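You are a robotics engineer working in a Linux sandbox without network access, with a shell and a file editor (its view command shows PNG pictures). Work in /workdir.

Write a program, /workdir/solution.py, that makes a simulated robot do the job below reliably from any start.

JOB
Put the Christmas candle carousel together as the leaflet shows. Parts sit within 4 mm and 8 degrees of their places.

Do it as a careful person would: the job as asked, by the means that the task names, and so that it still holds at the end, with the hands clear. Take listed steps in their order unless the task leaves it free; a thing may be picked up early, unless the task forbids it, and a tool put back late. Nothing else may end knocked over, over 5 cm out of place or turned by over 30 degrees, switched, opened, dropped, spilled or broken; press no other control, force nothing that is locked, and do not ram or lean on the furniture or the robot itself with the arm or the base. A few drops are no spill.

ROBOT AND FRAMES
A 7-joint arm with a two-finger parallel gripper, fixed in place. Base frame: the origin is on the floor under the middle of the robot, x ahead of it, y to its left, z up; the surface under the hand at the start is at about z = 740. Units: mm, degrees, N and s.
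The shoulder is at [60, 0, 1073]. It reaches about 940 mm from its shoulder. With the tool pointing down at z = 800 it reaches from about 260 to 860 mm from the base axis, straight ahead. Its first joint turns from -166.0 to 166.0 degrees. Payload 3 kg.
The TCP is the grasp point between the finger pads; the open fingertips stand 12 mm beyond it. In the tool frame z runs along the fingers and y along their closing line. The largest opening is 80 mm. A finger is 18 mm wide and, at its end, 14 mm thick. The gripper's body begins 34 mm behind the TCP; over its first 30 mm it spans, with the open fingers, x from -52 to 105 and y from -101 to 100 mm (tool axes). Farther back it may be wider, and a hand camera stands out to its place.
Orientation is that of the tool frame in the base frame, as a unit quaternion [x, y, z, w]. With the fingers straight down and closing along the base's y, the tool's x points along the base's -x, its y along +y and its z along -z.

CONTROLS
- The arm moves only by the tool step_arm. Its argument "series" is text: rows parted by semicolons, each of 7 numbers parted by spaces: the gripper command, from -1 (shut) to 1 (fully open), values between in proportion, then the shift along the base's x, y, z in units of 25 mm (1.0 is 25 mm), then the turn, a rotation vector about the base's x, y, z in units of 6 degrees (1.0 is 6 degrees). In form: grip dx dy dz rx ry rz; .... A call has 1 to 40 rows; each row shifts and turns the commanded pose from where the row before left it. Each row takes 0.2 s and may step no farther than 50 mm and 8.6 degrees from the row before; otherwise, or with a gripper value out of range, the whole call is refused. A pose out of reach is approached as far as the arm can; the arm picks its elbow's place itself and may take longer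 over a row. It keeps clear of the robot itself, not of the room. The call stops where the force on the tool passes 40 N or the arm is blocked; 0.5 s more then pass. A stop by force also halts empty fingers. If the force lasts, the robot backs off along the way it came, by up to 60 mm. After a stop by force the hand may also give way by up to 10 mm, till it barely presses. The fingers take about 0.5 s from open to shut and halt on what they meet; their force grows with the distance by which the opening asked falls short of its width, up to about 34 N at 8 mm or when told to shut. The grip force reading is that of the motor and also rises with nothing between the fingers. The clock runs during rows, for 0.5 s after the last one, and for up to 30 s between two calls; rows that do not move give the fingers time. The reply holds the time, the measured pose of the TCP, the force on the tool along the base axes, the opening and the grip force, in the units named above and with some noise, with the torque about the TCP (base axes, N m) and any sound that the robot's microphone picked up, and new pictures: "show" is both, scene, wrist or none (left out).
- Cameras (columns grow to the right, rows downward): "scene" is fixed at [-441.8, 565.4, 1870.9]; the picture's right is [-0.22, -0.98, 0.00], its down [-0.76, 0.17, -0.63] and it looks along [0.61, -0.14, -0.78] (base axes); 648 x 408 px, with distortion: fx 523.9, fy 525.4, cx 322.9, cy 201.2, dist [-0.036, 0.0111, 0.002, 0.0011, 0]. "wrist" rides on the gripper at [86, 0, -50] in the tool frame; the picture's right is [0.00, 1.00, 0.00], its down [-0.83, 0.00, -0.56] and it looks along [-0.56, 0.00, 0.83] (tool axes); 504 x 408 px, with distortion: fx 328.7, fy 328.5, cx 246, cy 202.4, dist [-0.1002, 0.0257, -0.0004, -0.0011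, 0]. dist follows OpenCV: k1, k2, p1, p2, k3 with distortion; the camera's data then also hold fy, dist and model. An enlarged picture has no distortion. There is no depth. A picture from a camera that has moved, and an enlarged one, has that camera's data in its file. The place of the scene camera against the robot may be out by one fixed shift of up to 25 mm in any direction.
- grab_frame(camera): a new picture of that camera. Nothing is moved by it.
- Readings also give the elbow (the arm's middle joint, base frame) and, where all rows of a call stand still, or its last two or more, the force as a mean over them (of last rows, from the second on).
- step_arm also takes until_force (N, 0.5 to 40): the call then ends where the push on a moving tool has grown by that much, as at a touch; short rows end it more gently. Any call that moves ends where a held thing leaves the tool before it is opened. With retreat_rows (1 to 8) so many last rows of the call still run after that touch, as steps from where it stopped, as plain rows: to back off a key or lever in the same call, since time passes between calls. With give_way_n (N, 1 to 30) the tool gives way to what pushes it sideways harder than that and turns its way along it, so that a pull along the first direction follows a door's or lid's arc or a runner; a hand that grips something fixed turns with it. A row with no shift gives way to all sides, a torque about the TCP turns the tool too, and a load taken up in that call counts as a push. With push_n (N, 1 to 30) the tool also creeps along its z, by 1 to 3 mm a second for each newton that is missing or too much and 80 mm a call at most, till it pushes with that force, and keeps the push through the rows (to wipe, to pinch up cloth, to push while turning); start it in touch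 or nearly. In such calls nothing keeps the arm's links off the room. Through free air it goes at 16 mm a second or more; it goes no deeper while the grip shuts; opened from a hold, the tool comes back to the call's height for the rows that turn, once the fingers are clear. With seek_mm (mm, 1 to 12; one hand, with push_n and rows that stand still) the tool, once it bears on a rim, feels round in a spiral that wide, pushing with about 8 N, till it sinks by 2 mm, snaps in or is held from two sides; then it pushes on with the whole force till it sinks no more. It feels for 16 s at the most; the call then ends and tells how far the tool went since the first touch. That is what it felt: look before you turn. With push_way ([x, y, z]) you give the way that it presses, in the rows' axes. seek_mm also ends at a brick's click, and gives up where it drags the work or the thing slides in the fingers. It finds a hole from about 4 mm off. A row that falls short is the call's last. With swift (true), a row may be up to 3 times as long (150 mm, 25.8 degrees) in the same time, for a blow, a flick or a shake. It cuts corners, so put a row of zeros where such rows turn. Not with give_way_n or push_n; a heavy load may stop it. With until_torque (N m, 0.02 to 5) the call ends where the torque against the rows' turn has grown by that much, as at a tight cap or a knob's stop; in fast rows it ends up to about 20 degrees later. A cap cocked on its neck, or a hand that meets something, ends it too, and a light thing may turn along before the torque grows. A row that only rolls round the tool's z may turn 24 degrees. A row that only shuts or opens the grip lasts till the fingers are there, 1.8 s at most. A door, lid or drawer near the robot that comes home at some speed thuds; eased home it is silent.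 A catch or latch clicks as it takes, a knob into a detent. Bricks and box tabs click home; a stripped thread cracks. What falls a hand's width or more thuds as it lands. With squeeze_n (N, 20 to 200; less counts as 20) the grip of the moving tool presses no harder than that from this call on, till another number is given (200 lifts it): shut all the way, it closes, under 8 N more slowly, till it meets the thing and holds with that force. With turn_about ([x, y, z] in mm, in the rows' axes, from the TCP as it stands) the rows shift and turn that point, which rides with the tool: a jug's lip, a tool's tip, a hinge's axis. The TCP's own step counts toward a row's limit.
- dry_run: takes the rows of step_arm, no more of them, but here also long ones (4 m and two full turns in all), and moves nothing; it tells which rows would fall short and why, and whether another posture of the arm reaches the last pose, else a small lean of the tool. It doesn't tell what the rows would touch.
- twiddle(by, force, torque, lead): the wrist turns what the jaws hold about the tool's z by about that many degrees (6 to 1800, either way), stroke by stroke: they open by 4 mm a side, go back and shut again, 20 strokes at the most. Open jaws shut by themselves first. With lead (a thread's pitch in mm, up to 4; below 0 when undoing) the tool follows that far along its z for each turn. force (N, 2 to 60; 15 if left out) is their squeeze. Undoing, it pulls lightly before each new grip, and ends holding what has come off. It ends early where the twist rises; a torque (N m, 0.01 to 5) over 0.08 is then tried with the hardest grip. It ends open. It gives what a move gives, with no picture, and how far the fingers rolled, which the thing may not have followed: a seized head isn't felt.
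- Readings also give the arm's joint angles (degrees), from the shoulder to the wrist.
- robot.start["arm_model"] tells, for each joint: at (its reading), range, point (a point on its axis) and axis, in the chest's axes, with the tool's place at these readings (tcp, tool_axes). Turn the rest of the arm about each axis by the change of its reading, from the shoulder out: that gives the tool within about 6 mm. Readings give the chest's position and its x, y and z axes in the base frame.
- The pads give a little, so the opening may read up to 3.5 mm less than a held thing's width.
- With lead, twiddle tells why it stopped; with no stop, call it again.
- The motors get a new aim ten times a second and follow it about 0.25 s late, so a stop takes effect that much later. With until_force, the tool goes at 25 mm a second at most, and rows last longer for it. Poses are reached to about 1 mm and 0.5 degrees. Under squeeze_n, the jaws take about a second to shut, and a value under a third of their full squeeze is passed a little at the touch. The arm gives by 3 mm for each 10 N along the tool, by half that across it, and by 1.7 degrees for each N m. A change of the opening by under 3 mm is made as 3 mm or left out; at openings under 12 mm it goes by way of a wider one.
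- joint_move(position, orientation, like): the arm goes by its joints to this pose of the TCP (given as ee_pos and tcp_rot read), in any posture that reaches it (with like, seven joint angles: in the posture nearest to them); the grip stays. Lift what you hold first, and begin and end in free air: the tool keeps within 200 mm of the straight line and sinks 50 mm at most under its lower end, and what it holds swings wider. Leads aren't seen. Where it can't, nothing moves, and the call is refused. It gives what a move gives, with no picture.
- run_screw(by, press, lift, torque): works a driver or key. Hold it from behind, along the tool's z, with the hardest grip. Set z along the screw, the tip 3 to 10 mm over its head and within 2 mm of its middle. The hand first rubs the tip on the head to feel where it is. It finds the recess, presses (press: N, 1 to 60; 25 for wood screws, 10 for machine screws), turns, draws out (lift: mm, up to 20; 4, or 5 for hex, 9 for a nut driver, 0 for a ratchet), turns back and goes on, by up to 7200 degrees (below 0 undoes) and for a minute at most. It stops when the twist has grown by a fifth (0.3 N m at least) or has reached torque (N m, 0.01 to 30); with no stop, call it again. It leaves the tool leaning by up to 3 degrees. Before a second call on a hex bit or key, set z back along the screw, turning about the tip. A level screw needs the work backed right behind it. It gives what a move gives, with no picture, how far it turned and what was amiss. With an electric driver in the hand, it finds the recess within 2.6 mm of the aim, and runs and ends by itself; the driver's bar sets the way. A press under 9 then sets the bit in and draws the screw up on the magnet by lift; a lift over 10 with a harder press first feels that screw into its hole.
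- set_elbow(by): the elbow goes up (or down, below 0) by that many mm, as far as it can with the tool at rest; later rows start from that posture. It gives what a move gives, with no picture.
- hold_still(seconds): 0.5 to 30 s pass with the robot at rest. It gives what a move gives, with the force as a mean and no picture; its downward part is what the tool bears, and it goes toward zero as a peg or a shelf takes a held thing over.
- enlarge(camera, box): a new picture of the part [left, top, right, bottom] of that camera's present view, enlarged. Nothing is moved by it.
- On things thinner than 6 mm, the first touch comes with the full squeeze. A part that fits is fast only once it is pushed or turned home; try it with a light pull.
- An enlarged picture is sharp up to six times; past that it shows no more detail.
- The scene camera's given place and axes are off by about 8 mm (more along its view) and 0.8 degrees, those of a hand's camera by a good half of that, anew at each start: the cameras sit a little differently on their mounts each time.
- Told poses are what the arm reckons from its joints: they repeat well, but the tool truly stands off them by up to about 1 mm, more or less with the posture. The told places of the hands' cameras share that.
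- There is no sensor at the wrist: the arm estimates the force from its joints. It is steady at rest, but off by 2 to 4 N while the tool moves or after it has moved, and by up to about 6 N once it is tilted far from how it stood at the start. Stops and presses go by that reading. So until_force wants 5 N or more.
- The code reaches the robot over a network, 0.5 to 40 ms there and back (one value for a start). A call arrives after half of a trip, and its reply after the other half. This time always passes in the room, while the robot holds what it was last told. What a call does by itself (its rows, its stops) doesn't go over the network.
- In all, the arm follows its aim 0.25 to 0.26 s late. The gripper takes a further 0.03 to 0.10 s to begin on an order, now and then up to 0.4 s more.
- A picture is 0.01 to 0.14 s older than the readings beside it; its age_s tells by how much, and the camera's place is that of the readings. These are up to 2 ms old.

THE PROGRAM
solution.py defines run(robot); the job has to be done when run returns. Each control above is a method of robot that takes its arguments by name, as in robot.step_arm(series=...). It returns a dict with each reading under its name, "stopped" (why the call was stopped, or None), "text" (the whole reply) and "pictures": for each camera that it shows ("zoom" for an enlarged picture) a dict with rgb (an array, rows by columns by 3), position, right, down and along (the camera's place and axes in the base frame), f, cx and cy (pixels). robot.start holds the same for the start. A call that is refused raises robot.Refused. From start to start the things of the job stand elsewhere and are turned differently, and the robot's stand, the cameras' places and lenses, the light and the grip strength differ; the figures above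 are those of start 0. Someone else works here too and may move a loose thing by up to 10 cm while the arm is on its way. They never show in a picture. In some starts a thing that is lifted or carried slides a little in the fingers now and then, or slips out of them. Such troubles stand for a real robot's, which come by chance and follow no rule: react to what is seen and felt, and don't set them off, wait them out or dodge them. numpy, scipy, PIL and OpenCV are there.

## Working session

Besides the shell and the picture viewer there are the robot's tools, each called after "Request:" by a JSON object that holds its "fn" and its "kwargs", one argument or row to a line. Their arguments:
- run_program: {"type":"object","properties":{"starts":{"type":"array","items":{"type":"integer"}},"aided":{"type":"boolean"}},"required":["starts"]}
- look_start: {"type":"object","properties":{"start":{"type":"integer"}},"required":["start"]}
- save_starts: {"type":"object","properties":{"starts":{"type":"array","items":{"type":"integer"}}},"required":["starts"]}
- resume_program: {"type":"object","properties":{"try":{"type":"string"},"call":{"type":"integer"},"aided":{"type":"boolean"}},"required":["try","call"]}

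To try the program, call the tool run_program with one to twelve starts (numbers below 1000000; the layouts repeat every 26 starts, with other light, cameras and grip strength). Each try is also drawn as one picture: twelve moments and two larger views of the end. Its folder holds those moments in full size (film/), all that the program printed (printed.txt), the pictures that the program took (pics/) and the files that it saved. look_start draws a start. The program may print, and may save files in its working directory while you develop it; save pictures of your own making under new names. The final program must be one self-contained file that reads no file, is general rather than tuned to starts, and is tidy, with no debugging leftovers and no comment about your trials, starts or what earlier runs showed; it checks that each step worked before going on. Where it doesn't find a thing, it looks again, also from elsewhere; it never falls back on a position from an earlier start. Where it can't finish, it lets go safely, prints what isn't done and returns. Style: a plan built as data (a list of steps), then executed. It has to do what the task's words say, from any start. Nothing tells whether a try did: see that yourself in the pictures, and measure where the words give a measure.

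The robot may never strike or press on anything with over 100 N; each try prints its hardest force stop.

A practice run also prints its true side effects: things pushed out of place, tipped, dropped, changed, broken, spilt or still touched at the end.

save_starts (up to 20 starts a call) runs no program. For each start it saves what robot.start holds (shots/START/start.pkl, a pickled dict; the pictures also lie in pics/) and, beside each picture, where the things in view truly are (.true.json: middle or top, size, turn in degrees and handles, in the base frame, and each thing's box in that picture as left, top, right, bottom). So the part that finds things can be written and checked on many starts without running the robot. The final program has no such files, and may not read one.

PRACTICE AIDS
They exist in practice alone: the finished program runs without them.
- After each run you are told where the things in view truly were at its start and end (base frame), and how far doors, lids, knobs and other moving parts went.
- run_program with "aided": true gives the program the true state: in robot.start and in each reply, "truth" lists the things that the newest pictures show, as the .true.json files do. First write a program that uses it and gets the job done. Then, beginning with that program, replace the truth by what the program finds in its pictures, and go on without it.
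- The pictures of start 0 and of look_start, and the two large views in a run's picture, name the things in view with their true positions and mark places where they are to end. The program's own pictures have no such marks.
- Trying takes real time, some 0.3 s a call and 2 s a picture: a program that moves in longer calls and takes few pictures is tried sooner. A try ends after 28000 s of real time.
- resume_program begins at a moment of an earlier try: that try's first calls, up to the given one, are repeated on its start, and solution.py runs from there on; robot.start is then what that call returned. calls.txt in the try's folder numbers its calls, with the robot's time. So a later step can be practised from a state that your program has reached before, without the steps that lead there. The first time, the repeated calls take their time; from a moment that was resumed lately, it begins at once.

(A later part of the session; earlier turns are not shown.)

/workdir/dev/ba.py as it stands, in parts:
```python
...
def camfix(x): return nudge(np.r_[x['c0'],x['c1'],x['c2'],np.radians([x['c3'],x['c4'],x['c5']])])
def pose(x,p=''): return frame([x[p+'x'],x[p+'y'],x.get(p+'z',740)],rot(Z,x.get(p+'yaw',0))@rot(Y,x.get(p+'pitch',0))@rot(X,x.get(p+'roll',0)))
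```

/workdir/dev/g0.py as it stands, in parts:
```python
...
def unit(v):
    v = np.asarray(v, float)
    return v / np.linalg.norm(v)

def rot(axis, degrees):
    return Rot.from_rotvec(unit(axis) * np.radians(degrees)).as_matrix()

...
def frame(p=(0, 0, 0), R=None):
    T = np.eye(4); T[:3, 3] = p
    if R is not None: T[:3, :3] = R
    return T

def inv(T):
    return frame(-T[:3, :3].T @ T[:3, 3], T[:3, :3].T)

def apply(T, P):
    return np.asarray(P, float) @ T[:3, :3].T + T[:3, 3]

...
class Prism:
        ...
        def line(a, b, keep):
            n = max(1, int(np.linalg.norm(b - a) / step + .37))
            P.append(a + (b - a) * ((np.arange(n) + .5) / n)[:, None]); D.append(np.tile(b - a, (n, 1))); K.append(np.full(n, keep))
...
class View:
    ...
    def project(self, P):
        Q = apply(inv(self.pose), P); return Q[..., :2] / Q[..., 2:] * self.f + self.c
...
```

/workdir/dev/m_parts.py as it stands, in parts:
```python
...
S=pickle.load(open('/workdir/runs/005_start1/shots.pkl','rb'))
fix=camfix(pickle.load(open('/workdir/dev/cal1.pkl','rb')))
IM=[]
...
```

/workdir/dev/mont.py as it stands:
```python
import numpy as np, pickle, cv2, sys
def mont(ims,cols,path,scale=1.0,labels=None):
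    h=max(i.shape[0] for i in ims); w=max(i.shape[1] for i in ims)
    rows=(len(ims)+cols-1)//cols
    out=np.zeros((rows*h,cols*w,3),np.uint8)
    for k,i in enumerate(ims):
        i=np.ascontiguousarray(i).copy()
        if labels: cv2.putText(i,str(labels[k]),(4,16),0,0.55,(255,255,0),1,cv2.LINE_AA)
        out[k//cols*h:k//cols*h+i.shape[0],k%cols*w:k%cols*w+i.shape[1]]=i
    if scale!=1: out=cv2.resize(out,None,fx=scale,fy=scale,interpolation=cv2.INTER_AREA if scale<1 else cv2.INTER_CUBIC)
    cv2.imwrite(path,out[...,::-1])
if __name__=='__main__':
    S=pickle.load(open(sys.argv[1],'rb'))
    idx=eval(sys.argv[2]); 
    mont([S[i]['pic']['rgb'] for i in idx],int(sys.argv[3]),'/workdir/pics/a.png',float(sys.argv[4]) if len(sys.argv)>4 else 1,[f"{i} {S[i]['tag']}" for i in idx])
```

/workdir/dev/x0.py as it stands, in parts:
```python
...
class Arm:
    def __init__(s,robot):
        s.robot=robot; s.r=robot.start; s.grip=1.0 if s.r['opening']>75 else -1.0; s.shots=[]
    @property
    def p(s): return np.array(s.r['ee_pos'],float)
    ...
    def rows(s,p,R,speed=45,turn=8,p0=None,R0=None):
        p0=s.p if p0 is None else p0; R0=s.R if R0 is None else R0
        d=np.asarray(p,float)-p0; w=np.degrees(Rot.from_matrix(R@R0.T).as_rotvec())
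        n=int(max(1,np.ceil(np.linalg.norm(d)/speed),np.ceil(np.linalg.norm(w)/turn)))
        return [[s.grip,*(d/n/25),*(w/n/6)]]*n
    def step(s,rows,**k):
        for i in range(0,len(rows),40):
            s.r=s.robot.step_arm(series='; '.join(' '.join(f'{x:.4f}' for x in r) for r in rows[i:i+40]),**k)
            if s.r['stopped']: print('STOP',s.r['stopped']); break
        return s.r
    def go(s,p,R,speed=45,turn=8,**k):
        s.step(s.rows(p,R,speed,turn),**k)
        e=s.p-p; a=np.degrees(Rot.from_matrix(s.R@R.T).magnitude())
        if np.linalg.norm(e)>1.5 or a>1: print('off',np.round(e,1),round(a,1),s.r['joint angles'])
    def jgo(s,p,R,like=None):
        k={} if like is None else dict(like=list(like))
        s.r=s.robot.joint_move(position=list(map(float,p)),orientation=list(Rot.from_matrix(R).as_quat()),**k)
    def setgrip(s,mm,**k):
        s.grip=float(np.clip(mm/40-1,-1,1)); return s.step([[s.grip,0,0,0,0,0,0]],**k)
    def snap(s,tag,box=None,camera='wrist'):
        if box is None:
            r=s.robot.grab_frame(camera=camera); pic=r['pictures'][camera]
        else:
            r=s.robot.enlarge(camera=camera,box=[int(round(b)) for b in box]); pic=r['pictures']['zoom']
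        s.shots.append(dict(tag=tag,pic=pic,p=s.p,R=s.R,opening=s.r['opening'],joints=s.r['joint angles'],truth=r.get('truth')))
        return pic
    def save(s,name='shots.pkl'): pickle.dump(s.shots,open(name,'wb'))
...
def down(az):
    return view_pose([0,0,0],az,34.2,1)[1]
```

Request:
{"fn": "run_program", "kwargs": {
  "starts": [1]
}}

```text
start 1: the program ran to its end; ended at 29 s after 24 calls; force stops 0; side effects: none; picture: runs/007_start1/film.png
truly, at the start (base frame, mm): carousel base middle [478.0, -5.0, 768.0], turned -12.0 degrees; carousel turntable middle [611.0, 246.0, 813.0], turned 14.0 degrees; wooden tree middle [486.0, 465.0, 769.0], turned 29.0 degrees; wooden tree middle [738.0, 408.0, 769.0], turned 79.0 degrees; wooden snowman middle [319.0, 45.0, 764.0], turned -54.0 degrees; carousel post middle [451.0, 362.0, 811.0], turned -106.0 degrees; carousel candle middle [421.0, 255.0, 781.0], turned -106.0 degrees; carousel post middle [436.0, 309.0, 811.0], turned -106.0 degrees; carousel candle middle [406.0, 203.0, 781.0], turned -106.0 degrees; carousel bridge middle [303.0, 290.0, 746.0], turned 109.0 degrees; fan hub middle [387.0, -366.0, 762.0], turned 177.0 degrees; fan vane middle [332.0, -199.0, 752.0], turned 162.0 degrees; fan vane middle [678.0, 116.0, 752.0], turned 43.0 degrees; fan vane middle [559.0, -224.0, 751.0], turned 55.0 degrees; fan vane middle [356.0, -453.0, 751.0], turned -158.0 degrees; fan vane middle [620.0, -320.0, 752.0], turned -4.0 degrees
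truly, at the end (base frame, mm): carousel base middle [478.0, -5.0, 768.0], turned -12.0 degrees; carousel turntable middle [611.0, 246.0, 813.0], turned 14.0 degrees; wooden snowman middle [319.0, 45.0, 764.0], turned -54.0 degrees; carousel post middle [451.0, 362.0, 811.0], turned -106.0 degrees; carousel candle middle [421.0, 255.0, 781.0], turned -106.0 degrees; carousel post middle [436.0, 309.0, 811.0], turned -106.0 degrees; carousel candle middle [406.0, 203.0, 781.0], turned -106.0 degrees; carousel bridge middle [303.0, 290.0, 746.0], turned 109.0 degrees; fan hub middle [387.0, -366.0, 762.0], turned 177.0 degrees; fan vane middle [332.0, -199.0, 752.0], turned 162.0 degrees; fan vane middle [678.0, 116.0, 752.0], turned 43.0 degrees; fan vane middle [559.0, -224.0, 751.0], turned 55.0 degrees; fan vane middle [356.0, -453.0, 751.0], turned -158.0 degrees; fan vane middle [620.0, -320.0, 752.0], turned -4.0 degrees; fan vane middle [564.0, -541.0, 752.0], turned -55.0 degrees; carousel leaflet middle [851.0, -62.0, 873.0], turned -86.0 degrees
[ 0.36781112  0.53119503 -0.76324754] [ 0.82214821 -0.5692735   0.        ] [-0.4344966  -0.6275026  -0.64610617]
ref y+h
ref y-h
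```

```bash
cd /workdir; python3 - <<'E'
import pickle,sys
sys.path.insert(0,'dev')
from mont import *
S=pickle.load(open('runs/007_start1/shots.pkl','rb'))
mont([s['pic']['rgb'] for s in S[:9]],3,'pics/a.png',1,[f"{i} {S[i]['tag']}" for i in range(len(S))]); print(len(S))
E
```

```text
8
```

View /workdir/pics/a.png

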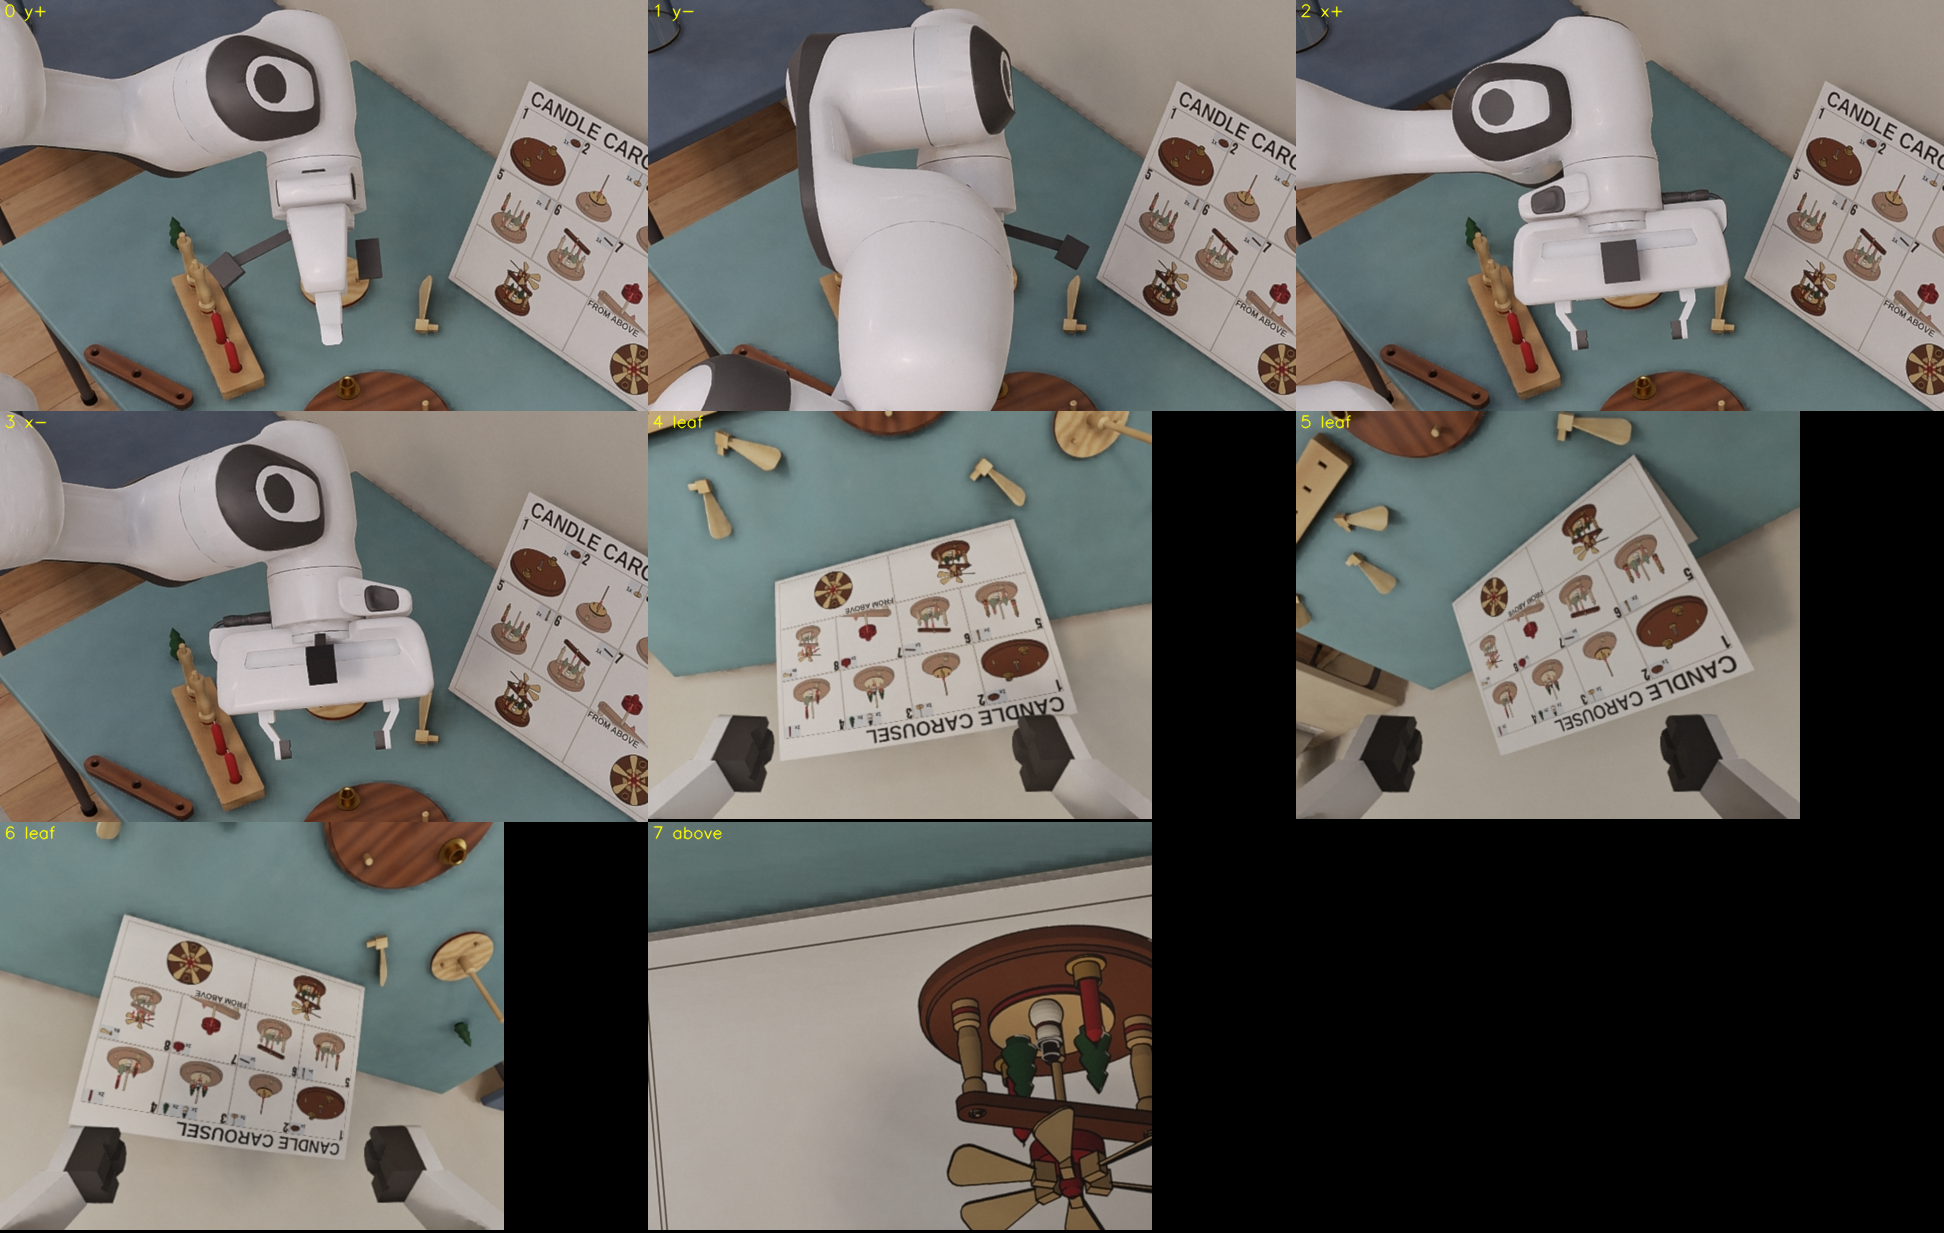

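```bash
cd /workdir/dev; cat > m_hand.py <<'E'
from ba import *
S=pickle.load(open('/workdir/runs/007_start1/shots.pkl','rb'))
ims=[]
for i,ax,off in ((0,0,0),(3,1,0)):
    s=S[i]; v=View(s['pic']); T=frame(s['p'],s['R']); k=3
    a,z=np.meshgrid(np.arange(-140,140,1/k),np.arange(-270,30,1/k))
    P=np.zeros(a.shape+(3,)); P[...,ax]=a; P[...,2]=z
    uv=v.project(apply(T,P)).astype(np.float32); im=cv2.remap(v.rgb,uv[...,0],uv[...,1],cv2.INTER_CUBIC)
    for g in range(-140,140,20): cv2.line(im,((g+140)*k,0),((g+140)*k,900),(0,0,255) if g else (255,0,0),1); cv2.putText(im,str(g),((g+140)*k+2,12),0,.4,(255,255,0))
    for g in range(-260,30,20): cv2.line(im,(0,(g+270)*k),(900,(g+270)*k),(0,0,255) if g else (255,0,0),1); cv2.putText(im,str(g),(2,(g+270)*k-2),0,.4,(255,255,0))
    ims.append(im)
mont(ims,2,'/workdir/pics/a.png')
fix=camfix(pickle.load(open('/workdir/dev/cal1.pkl','rb')))
def ray(pic,u):
    K=np.array([[pic['f'],0,pic['cx']],[0,pic['fy'],pic['cy']],[0,0,1]]); n=cv2.undistortPoints(np.array([[u]],float),K,pic['dist'])[0,0]
    v=View(pic); v.fix=fix; return v.pose[:3,3],unit(v.pose[:3,:3]@np.r_[n,1])
def tri(obs):
    A=0;b=0
    for i,u in obs:
        o,d=ray(S[i]['pic'],u); M=np.eye(3)-np.outer(d,d); A=A+M; b=b+M@o
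    return np.linalg.solve(A,b)
o={4:(648,411),5:(1296,411),6:(0,822)}
C=[tri([(i,np.array(u)-o[i]) for i,u in ob]) for ob in ([(4,(776,582)),(5,(1452,603)),(6,(124,915))],[(4,(1014,520)),(5,(1634,456)),(6,(365,987))],[(4,(1078,713)),(5,(1753,670)),(6,(346,1159))],[(4,(781,760)),(5,(1501,754)),(6,(69,1124))])]
print(np.round(C)); print([np.linalg.norm(C[i]-C[i-1]).round() for i in range(4)])
E
python3 m_hand.py
```

```text
[[ 773. -278.  744.]
 [ 739.  140.  746.]
 [ 885.  152. 1006.]
 [ 922. -266. 1003.]]
[np.float64(299.0), np.float64(419.0), np.float64(298.0), np.float64(419.0)]
```

View /workdir/pics/a.png

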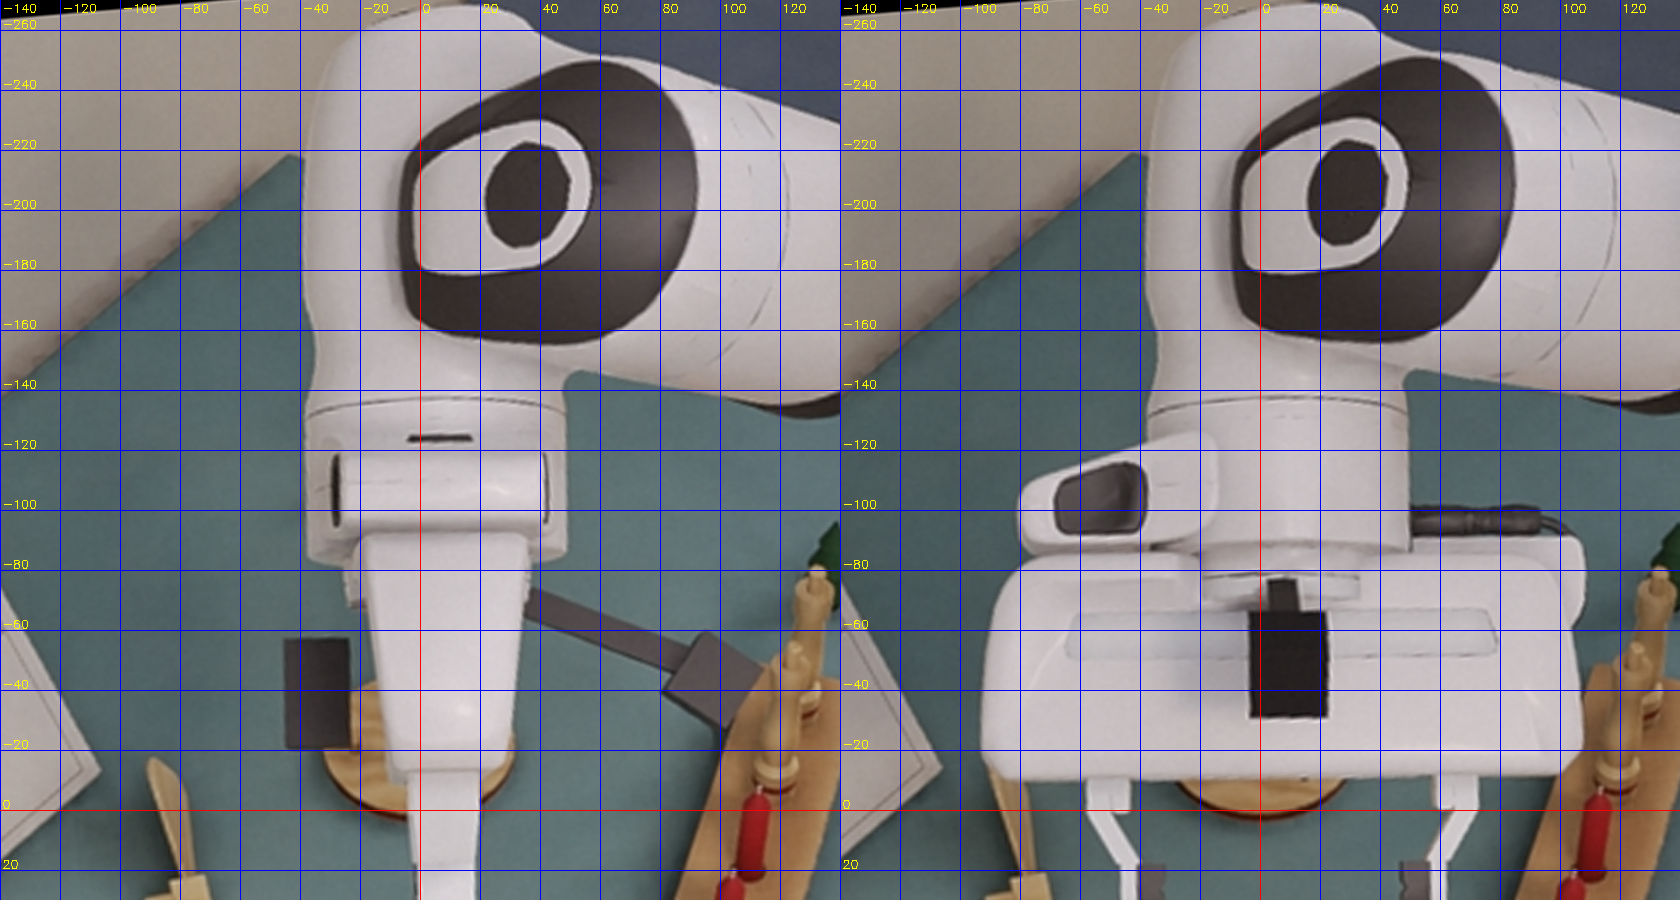

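```bash
cd /workdir
cd dev; cat > rest.py <<'E'
from g0 import *
from scipy.spatial import ConvexHull
half=[(11,5.3),(68.9,18.9),(75,17.85),(79.5,14.2),(82,8.6)]
out=np.array([(a,-b) for a,b in half]+half[::-1])
B=np.vstack([apply(frame([0,0,10],rot(X,28)),np.c_[out,np.full(len(out),t)]) for t in (-1.2,1.2)])
box=lambda x0,x1,y,z0,z1:np.array([(x,yy,z) for x in(x0,x1) for yy in(-y,y) for z in(z0,z1)])
P=np.vstack([B,box(-7,11,4.7,0,18),box(-4.4,4.4,2.8,-14,0)])
com=np.array([29.8,0,8.2])
H=ConvexHull(P)
seen=set()
for s,e in zip(H.simplices,H.equations):
    n=e[:3]; h=-(com@n+e[3]); q=com+n*h
    w=np.linalg.lstsq(np.vstack([P[s].T,np.ones(3)]),np.r_[q,1],rcond=None)[0]
    if (w>-1e-6).all():
        up=-n; pitch=-np.degrees(np.arcsin(up[0])); roll=np.degrees(np.arctan2(up[1],up[2]))
        print('pitch %.1f roll %.1f tilt %.1f z0 %.2f comh %.2f'%(pitch,roll,np.degrees(np.arccos(up[2])),-e[3],h),P[s].round(1).tolist())
for roll in range(-180,181,10):
    hs=[(-((P-com)@(rot(Y,p)@rot(X,roll)).T)[:,2].min(),p) for p in np.arange(-30,30,.25)]
    print(roll,'%.2f %.1f'%min(hs),end=' | ')
E
python3 rest.py
cat > t.py <<'E'
def run(robot):
    np.set_printoptions(suppress=True,precision=1,linewidth=200)
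    A=Arm(robot); log=open('log.txt','w')
    A.jgo([560,330,950],down(100),like=[30,0,0,130,0,50,-70]); print('after jmove',A.p-[560,330,950],file=log)
    robot.hold_still(seconds=1); A.step([[1,0,0,0,0,0,0]])
    p0=A.p; c=np.zeros(3)
    def mv(d,n=1,hold=0,**k):
        nonlocal c
        c=c+d; A.step([[1,*(np.array(d)/25/n),0,0,0]]*n+[[1,0,0,0,0,0,0]]*hold,**k); print(d,n,hold,k,'err',A.p-p0-c,A.r['ft_force'],A.r['clock'],file=log)
    for i in range(12): mv([.25,0,0])
    for i in range(6): mv([0,-.25,0])
    rng=np.random.default_rng(0)
    for hold in (0,4):
        for i in range(6): mv(list(map(float,rng.integers(-30,30,3))),2,hold)
    for i in range(8): mv([0,0,-3],3)
    for i in range(4): mv([0,0,-5],2,until_force=6)
    for i in range(4): A.r=robot.hold_still(seconds=2); print('hold',A.p-p0-c,file=log)
E
cd ..; cat dev/x0.py dev/t.py > solution.py
```

```text
pitch -7.2 roll -80.9 tilt 81.0 z0 5.48 comh 10.50 [[-4.4, 2.8, -14.0], [-7.0, 4.7, 0.0], [68.9, 17.3, 17.8]]
pitch -9.4 roll 90.0 tilt 90.0 z0 5.78 comh 10.64 [[68.9, -17.3, 2.2], [-7.0, -4.7, 18.0], [-7.0, -4.7, 0.0]]
pitch 6.5 roll 152.0 tilt 151.3 z0 19.23 comh 8.67 [[82.0, 7.0, 15.1], [82.0, -8.2, 7.0], [11.0, -4.7, 18.0]]
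pitch -90.0 roll 180.0 tilt 90.0 z0 7.00 comh 36.80 [[-7.0, 4.7, 0.0], [-7.0, -4.7, 18.0], [-7.0, -4.7, 0.0]]
-180 10.76 -1.5 | -170 12.38 -3.0 | -160 13.60 -4.2 | -150 14.39 -5.5 | -140 14.78 -6.8 | -130 14.62 -7.5 | -120 14.16 -8.2 | -110 13.32 -8.8 | -100 12.16 -9.2 | -90 10.71 -9.5 | -80 10.62 -6.8 | -70 11.55 -2.0 | -60 12.18 3.0 | -50 12.84 7.8 | -40 13.11 12.0 | -30 13.45 15.0 | -20 14.49 15.2 | -10 15.67 13.8 | 0 16.68 11.8 | 10 17.72 9.8 | 20 18.32 7.5 | 30 18.45 4.8 | 40 17.95 2.0 | 50 17.01 -1.0 | 60 15.61 -3.5 | 70 13.90 -6.2 | 80 11.88 -8.8 | 90 10.71 -9.5 | 100 10.92 -7.2 | 110 10.87 -4.8 | 120 10.41 -2.2 | 130 9.74 0.5 | 140 9.28 3.8 | 150 8.73 6.2 | 160 9.22 4.8 | 170 9.94 1.8 | 180 10.76 -1.5 | 
```

Request:
{"fn": "run_program", "kwargs": {
  "starts": [0]
}}

```text
start 0: the program ran to its end; ended at 57 s after 49 calls; force stops 0; side effects: none; picture: runs/008_start0/film.png
truly, at the start (base frame, mm): carousel base middle [488.0, 354.0, 768.0], turned -45.0 degrees; carousel turntable middle [335.0, 612.0, 813.0], turned -127.0 degrees; wooden tree middle [490.0, 669.0, 769.0], turned 39.0 degrees; wooden tree middle [100.0, 499.0, 769.0], turned -123.0 degrees; wooden snowman middle [676.0, 4.0, 764.0], turned 131.0 degrees; carousel post middle [196.0, 568.0, 811.0], turned -45.0 degrees; carousel candle middle [274.0, 489.0, 781.0], turned -45.0 degrees; carousel post middle [235.0, 529.0, 811.0], turned -45.0 degrees; carousel candle middle [313.0, 450.0, 781.0], turned -45.0 degrees; carousel bridge middle [241.0, 389.0, 746.0], turned 142.0 degrees; fan hub middle [541.0, 108.0, 762.0], turned 83.0 degrees; fan vane middle [623.0, 434.0, 752.0], turned -41.0 degrees; fan vane middle [655.0, 199.0, 764.0], turned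 46.0 degrees; fan vane middle [416.0, 149.0, 752.0], turned 137.0 degrees; fan vane middle [742.0, 287.0, 751.0], turned 158.0 degrees; fan vane middle [830.0, 164.0, 752.0], turned -26.0 degrees
truly, at the end (base frame, mm): carousel base middle [488.0, 354.0, 768.0], turned -45.0 degrees; carousel turntable middle [335.0, 612.0, 813.0], turned -127.0 degrees; wooden tree middle [490.0, 669.0, 769.0], turned 39.0 degrees; wooden tree middle [100.0, 499.0, 769.0], turned -123.0 degrees; wooden snowman middle [676.0, 4.0, 764.0], turned 131.0 degrees; carousel post middle [196.0, 568.0, 811.0], turned -45.0 degrees; carousel candle middle [274.0, 489.0, 781.0], turned -45.0 degrees; carousel post middle [235.0, 529.0, 811.0], turned -45.0 degrees; carousel candle middle [313.0, 450.0, 781.0], turned -45.0 degrees; carousel bridge middle [241.0, 389.0, 746.0], turned 142.0 degrees; fan hub middle [541.0, 108.0, 762.0], turned 83.0 degrees; fan vane middle [623.0, 434.0, 752.0], turned -41.0 degrees; fan vane middle [655.0, 199.0, 764.0], turned 46.0 degrees; fan vane middle [416.0, 149.0, 752.0], turned 137.0 degrees; fan vane middle [742.0, 287.0, 751.0], turned 158.0 degrees; fan vane middle [833.0, -25.0, 751.0], turned -51.0 degrees
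```

```bash
cd /workdir; cat runs/008_start0/log.txt
```

```text
after jmove [ 0.2 -0.5  0.2]
[0.25, 0, 0] 1 0 {} err [-0.2  0.   0. ] [0.9, -0.1, 0.7] 5.8
[0.25, 0, 0] 1 0 {} err [-0.5  0.   0. ] [1.0, -0.1, 0.7] 6.5
[0.25, 0, 0] 1 0 {} err [-0.7  1.1 -0.1] [0.2, 0.0, 1.0] 7.2
[0.25, 0, 0] 1 0 {} err [-0.9  1.  -0.1] [0.2, -0.1, 1.0] 7.9
[0.25, 0, 0] 1 0 {} err [ 0.1  0.7 -0.1] [0.2, 0.5, 1.6] 8.7
[0.25, 0, 0] 1 0 {} err [-0.1  0.8  0. ] [0.1, 0.5, 1.5] 9.4
[0.25, 0, 0] 1 0 {} err [-0.4  0.8  0. ] [0.1, 0.5, 1.5] 10.1
[0.25, 0, 0] 1 0 {} err [-0.6  0.8  0. ] [0.0, 0.6, 1.5] 10.8
[0.25, 0, 0] 1 0 {} err [-0.9  0.8  0. ] [0.1, 0.5, 1.5] 11.5
[0.25, 0, 0] 1 0 {} err [-0.5  0.6  0. ] [0.6, 0.8, 0.5] 12.3
[0.25, 0, 0] 1 0 {} err [-0.8  0.7  0.1] [0.7, 0.9, 0.6] 13.0
[0.25, 0, 0] 1 0 {} err [-1.   0.7  0.1] [0.7, 0.8, 0.5] 13.7
[0, -0.25, 0] 1 0 {} err [-1.1  0.9  0.1] [0.6, 0.9, 0.6] 14.4
[0, -0.25, 0] 1 0 {} err [-1.   1.2  0.1] [0.7, 0.8, 0.5] 15.1
[0, -0.25, 0] 1 0 {} err [-1.   1.4  0.1] [0.6, 0.8, 0.5] 15.9
[0, -0.25, 0] 1 0 {} err [-1.1  0.7  0.1] [-0.1, 0.9, 0.4] 16.6
[0, -0.25, 0] 1 0 {} err [-1.2  0.9  0.1] [0.0, 0.9, 0.4] 17.3
[0, -0.25, 0] 1 0 {} err [-1.2  1.2  0.1] [0.0, 1.0, 0.4] 18.0
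[21.0, 8.0, 0.0] 2 0 {} err [-0.8  0.9 -0.2] [-1.1, 1.2, 0.9] 18.9
[-14.0, -12.0, -28.0] 2 0 {} err [-0.6  0.7 -0.2] [-2.4, 0.0, 1.6] 19.9
[-26.0, -30.0, -20.0] 2 0 {} err [-0.9  1.1 -0.6] [-1.4, -1.0, 2.1] 20.8
[18.0, 8.0, 24.0] 2 0 {} err [-0.7  1.  -0.1] [-2.4, -0.1, 1.1] 21.7
[0.0, 6.0, 28.0] 2 0 {} err [-1.   0.6 -0.3] [-0.6, 0.8, 0.6] 22.6
[13.0, 7.0, 2.0] 2 0 {} err [-0.6  0.7 -0.1] [-0.8, 0.5, 2.7] 23.6
[3.0, 26.0, -14.0] 2 4 {} err [-0.8  0.4 -0.2] [-0.5, 0.3, 1.5] 25.3
[18.0, 10.0, -30.0] 2 4 {} err [-0.8  0.8 -0.6] [-1.7, 0.2, 1.9] 27.0
[-7.0, 21.0, 3.0] 2 4 {} err [-1.1  0.8 -0.2] [-0.4, -0.3, 2.3] 28.7
[-28.0, 15.0, 13.0] 2 4 {} err [-0.9  0.8 -0.5] [-1.1, -0.2, 2.6] 30.4
[20.0, -20.0, -25.0] 2 4 {} err [-0.6  1.  -0.4] [-1.4, 0.6, 0.7] 32.2
[21.0, -29.0, 2.0] 2 4 {} err [-1.   1.  -0.1] [0.7, -0.9, 1.4] 33.9
[0, 0, -3] 3 0 {} err [-1.3  0.7  0.1] [0.1, -0.7, 1.3] 35.0
[0, 0, -3] 3 0 {} err [-1.1  0.5 -0.3] [-0.2, -0.5, 1.9] 36.1
[0, 0, -3] 3 0 {} err [-1.1  0.7 -0.8] [0.0, -1.6, 2.6] 37.3
[0, 0, -3] 3 0 {} err [-0.9  0.6 -0.1] [-0.5, -1.2, 1.8] 38.4
[0, 0, -3] 3 0 {} err [-1.   0.6 -1. ] [-1.2, 1.0, 1.2] 39.5
[0, 0, -3] 3 0 {} err [-0.9  0.6 -0.1] [-1.6, -0.5, 0.8] 40.6
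[0, 0, -3] 3 0 {} err [-0.8  0.6 -0.7] [-0.7, -0.3, 2.1] 41.8
[0, 0, -3] 3 0 {} err [-0.7  0.9 -0.4] [0.0, -0.3, 2.1] 42.9
[0, 0, -5] 2 0 {'until_force': 6} err [-0.5  0.8  0. ] [-0.3, 0.5, 1.9] 43.8
[0, 0, -5] 2 0 {'until_force': 6} err [-0.7  0.6 -0.1] [-0.6, -1.0, 1.6] 44.7
[0, 0, -5] 2 0 {'until_force': 6} err [-0.6  0.7 -0.3] [-0.6, 0.0, 1.2] 45.8
[0, 0, -5] 2 0 {'until_force': 6} err [-0.5  0.7 -0.3] [-1.1, 0.7, 0.8] 46.7
hold [-0.5  0.6 -0.3]
hold [-0.6  0.6 -0.3]
hold [-0.6  0.6 -0.3]
hold [-0.6  0.6 -0.3]
```

```bash
cd /workdir/dev; python3 - <<'E'
s=open('x0.py').read()
s=s.replace("s.shots=[]\n","s.shots=[]; s.cp=s.p; s.cR=s.R\n",1)
s=s.replace("p0=s.p if p0 is None else p0; R0=s.R if R0 is None else R0","p0=s.cp if p0 is None else p0; R0=s.cR if R0 is None else R0")
s=s.replace("            if s.r['stopped']: print('STOP',s.r['stopped']); break\n","""            for r in rows[i:i+40]: s.cp=s.cp+np.array(r[1:4])*25; s.cR=Rot.from_rotvec(np.radians(6*np.array(r[4:]))).as_matrix()@s.cR
            if s.r['stopped'] or np.linalg.norm(s.cp-s.p)>3: s.cp=s.p; s.cR=s.R
            if s.r['stopped']: print('STOP',s.r['stopped']); break
""")
s=s.replace("as_quat()),**k)\n","as_quat()),**k); s.cp=np.array(p,float); s.cR=R\n")
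s+='''
def path(A,pts,step=3,hold=0,**k):
    rows=[];p0=A.cp
    for p in pts: rows+=A.rows(p,A.cR,step,p0=p0); p0=np.array(p,float)
    return A.step(rows+[[A.grip,0,0,0,0,0,0]]*hold,**k)
def vanes(A,near):
    r=A.robot.grab_frame(camera='wrist')
    t=min((t for t in r['truth'] if t['name']=='fan vane'),key=lambda t:np.hypot(*(np.array(t['centre'][:2])-near[:2])))
    return t['centre'],t['yaw'],t['tilt']
half=[(11,5.3),(68.9,18.9),(75,17.85),(79.5,14.2),(82,8.6)]
out=np.array([(a,-b) for a,b in half]+half[::-1])
BL=np.vstack([apply(frame([0,0,10],rot(X,28)),np.c_[out,np.full(len(out),t)]) for t in (-1.2,1.2)])
box=lambda x0,x1,y,z0,z1:np.array([(x,yy,z) for x in(x0,x1) for yy in(-y,y) for z in(z0,z1)])
VP=np.vstack([BL,box(-7,11,4.7,0,18),box(-4.4,4.4,2.8,-14,0)])
COM=np.array([29.8,0,8.2])
def rest(roll):
    h,p=min((-((VP-COM)@(rot(Y,p)@rot(X,roll)).T)[:,2].min(),p) for p in np.arange(-15,20,.25))
    R=rot(Y,p)@rot(X,roll); return frame([0,0,-(VP@R.T)[:,2].min()],R)
'''
open('x0.py','w').write(s)
E
cat > t.py <<'E'
def run(robot):
    np.set_printoptions(suppress=True,precision=1,linewidth=200)
    A=Arm(robot); A.setgrip(0)
    for o,yaw,roll0,end in (([582.81,-320.13,740],-3.9,-90,-22),([539.28,-255.83,740],54.6,-80,-26)):
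        F=frame(o,rot(Z,yaw)); pts=[]
        lo=apply(frame([0,0,10],rot(X,28)),[68.9,18.9,-1.2]); up=apply(frame([0,0,10],rot(X,28)),[68.9,-18.9,1.2])
        y0=apply(rest(roll0),lo)[1]
        for roll in np.linspace(roll0,end,12):
            T=rest(roll); e=apply(T,up); e[1]+=y0-apply(T,lo)[1]; pts.append(apply(F,e)+[0,0,12])
        print(np.round(apply(inv(F),np.array(pts))-[0,0,12],1).tolist())
        R=down(yaw+180) if yaw>20 else down(yaw)
        A.go(A.cp*[1,1,0]+[0,0,950],A.cR); A.jgo(pts[0]*[1,1,0]+[0,0,950],R,like=[-30,0,0,130,0,50,0]); A.go(pts[0]+[0,0,30],R)
        A.snap('before'); print(vanes(A,o))
        path(A,[pts[0]+[0,0,2]],10); path(A,pts[:7],2.5); A.snap('mid'); print(vanes(A,o))
        path(A,pts[7:],2); A.snap('end'); print(vanes(A,o),A.r['ft_force'])
        path(A,[pts[-1]+[0,0,5]],.5); path(A,[pts[-1]+[0,0,50]],10); A.snap('after'); print(vanes(A,o))
    A.save()
E
cd ..; cat dev/g0.py dev/x0.py dev/t.py > solution.py
```

```text
(no output)
```

Request:
{"fn": "run_program", "kwargs": {
  "starts": [1],
  "aided": true
}}

```text
start 1: the program ran to its end; ended at 35 s after 33 calls; force stops 0; side effects: none; picture: runs/009_start1/film.png
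truly, at the start (base frame, mm): carousel base middle [478.0, -5.0, 768.0], turned -12.0 degrees; carousel turntable middle [611.0, 246.0, 813.0], turned 14.0 degrees; wooden tree middle [486.0, 465.0, 769.0], turned 29.0 degrees; wooden tree middle [738.0, 408.0, 769.0], turned 79.0 degrees; wooden snowman middle [319.0, 45.0, 764.0], turned -54.0 degrees; carousel post middle [451.0, 362.0, 811.0], turned -106.0 degrees; carousel candle middle [421.0, 255.0, 781.0], turned -106.0 degrees; carousel post middle [436.0, 309.0, 811.0], turned -106.0 degrees; carousel candle middle [406.0, 203.0, 781.0], turned -106.0 degrees; carousel bridge middle [303.0, 290.0, 746.0], turned 109.0 degrees; fan hub middle [387.0, -366.0, 762.0], turned 177.0 degrees; fan vane middle [332.0, -199.0, 752.0], turned 162.0 degrees; fan vane middle [678.0, 116.0, 752.0], turned 43.0 degrees; fan vane middle [559.0, -224.0, 751.0], turned 55.0 degrees; fan vane middle [356.0, -453.0, 751.0], turned -158.0 degrees; fan vane middle [620.0, -320.0, 752.0], turned -4.0 degrees
truly, at the end (base frame, mm): carousel base middle [478.0, -5.0, 768.0], turned -12.0 degrees; carousel turntable middle [611.0, 246.0, 813.0], turned 14.0 degrees; wooden tree middle [486.0, 465.0, 769.0], turned 29.0 degrees; wooden snowman middle [319.0, 45.0, 764.0], turned -54.0 degrees; carousel post middle [451.0, 362.0, 811.0], turned -106.0 degrees; carousel candle middle [421.0, 255.0, 781.0], turned -106.0 degrees; carousel post middle [436.0, 309.0, 811.0], turned -106.0 degrees; carousel candle middle [406.0, 203.0, 781.0], turned -106.0 degrees; carousel bridge middle [303.0, 290.0, 746.0], turned 109.0 degrees; fan hub middle [387.0, -366.0, 762.0], turned 177.0 degrees; fan vane middle [332.0, -199.0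, 752.0], turned 162.0 degrees; fan vane middle [678.0, 116.0, 752.0], turned 43.0 degrees; fan vane middle [541.0, -221.0, 752.0], turned 67.0 degrees; fan vane middle [356.0, -453.0, 751.0], turned -158.0 degrees; fan vane middle [616.0, -313.0, 751.0], turned 1.0 degrees; fan vane middle [564.0, -541.0, 752.0], turned -55.0 degrees
[[65.1, 2.2, 34.2], [65.8, -1.4, 32.4], [66.8, -4.8, 30.3], [68.0, -8.0, 27.7], [69.0, -10.8, 24.8], [69.7, -13.3, 21.5], [70.2, -15.5, 18.3], [70.3, -17.2, 15.0], [70.1, -18.6, 11.7], [69.6, -19.5, 8.4], [69.1, -20.0, 5.9], [68.7, -20.0, 4.8]]
([620.0, -320.0, 752.0], -4.0, 90)
([620.0, -323.0, 748.0], -3.0, 53)
([621.0, -326.0, 747.0], 3.0, 27) [0.6, -0.1, 5.5]
([616.0, -313.0, 751.0], 1.0, 80)
[[66.4, -0.8, 31.0], [67.3, -3.4, 29.2], [68.2, -5.9, 27.2], [69.0, -8.1, 24.8], [69.6, -10.1, 22.3], [70.0, -11.9, 19.7], [70.2, -13.5, 17.1], [70.3, -14.8, 14.4], [70.1, -15.8, 11.7], [69.8, -16.6, 9.2], [69.4, -17.1, 7.0], [69.0, -17.3, 5.6]]
([559.0, -224.0, 751.0], 55.0, 80)
([557.0, -225.0, 748.0], 59.0, 51)
([559.0, -226.0, 748.0], 67.0, 21) [-0.9, -0.9, 2.2]
([541.0, -221.0, 752.0], 67.0, 90)
```

```bash
cd /workdir; python3 dev/mont.py runs/009_start1/shots.pkl "range(8)" 4 0.8
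```

```text
(no output)
```

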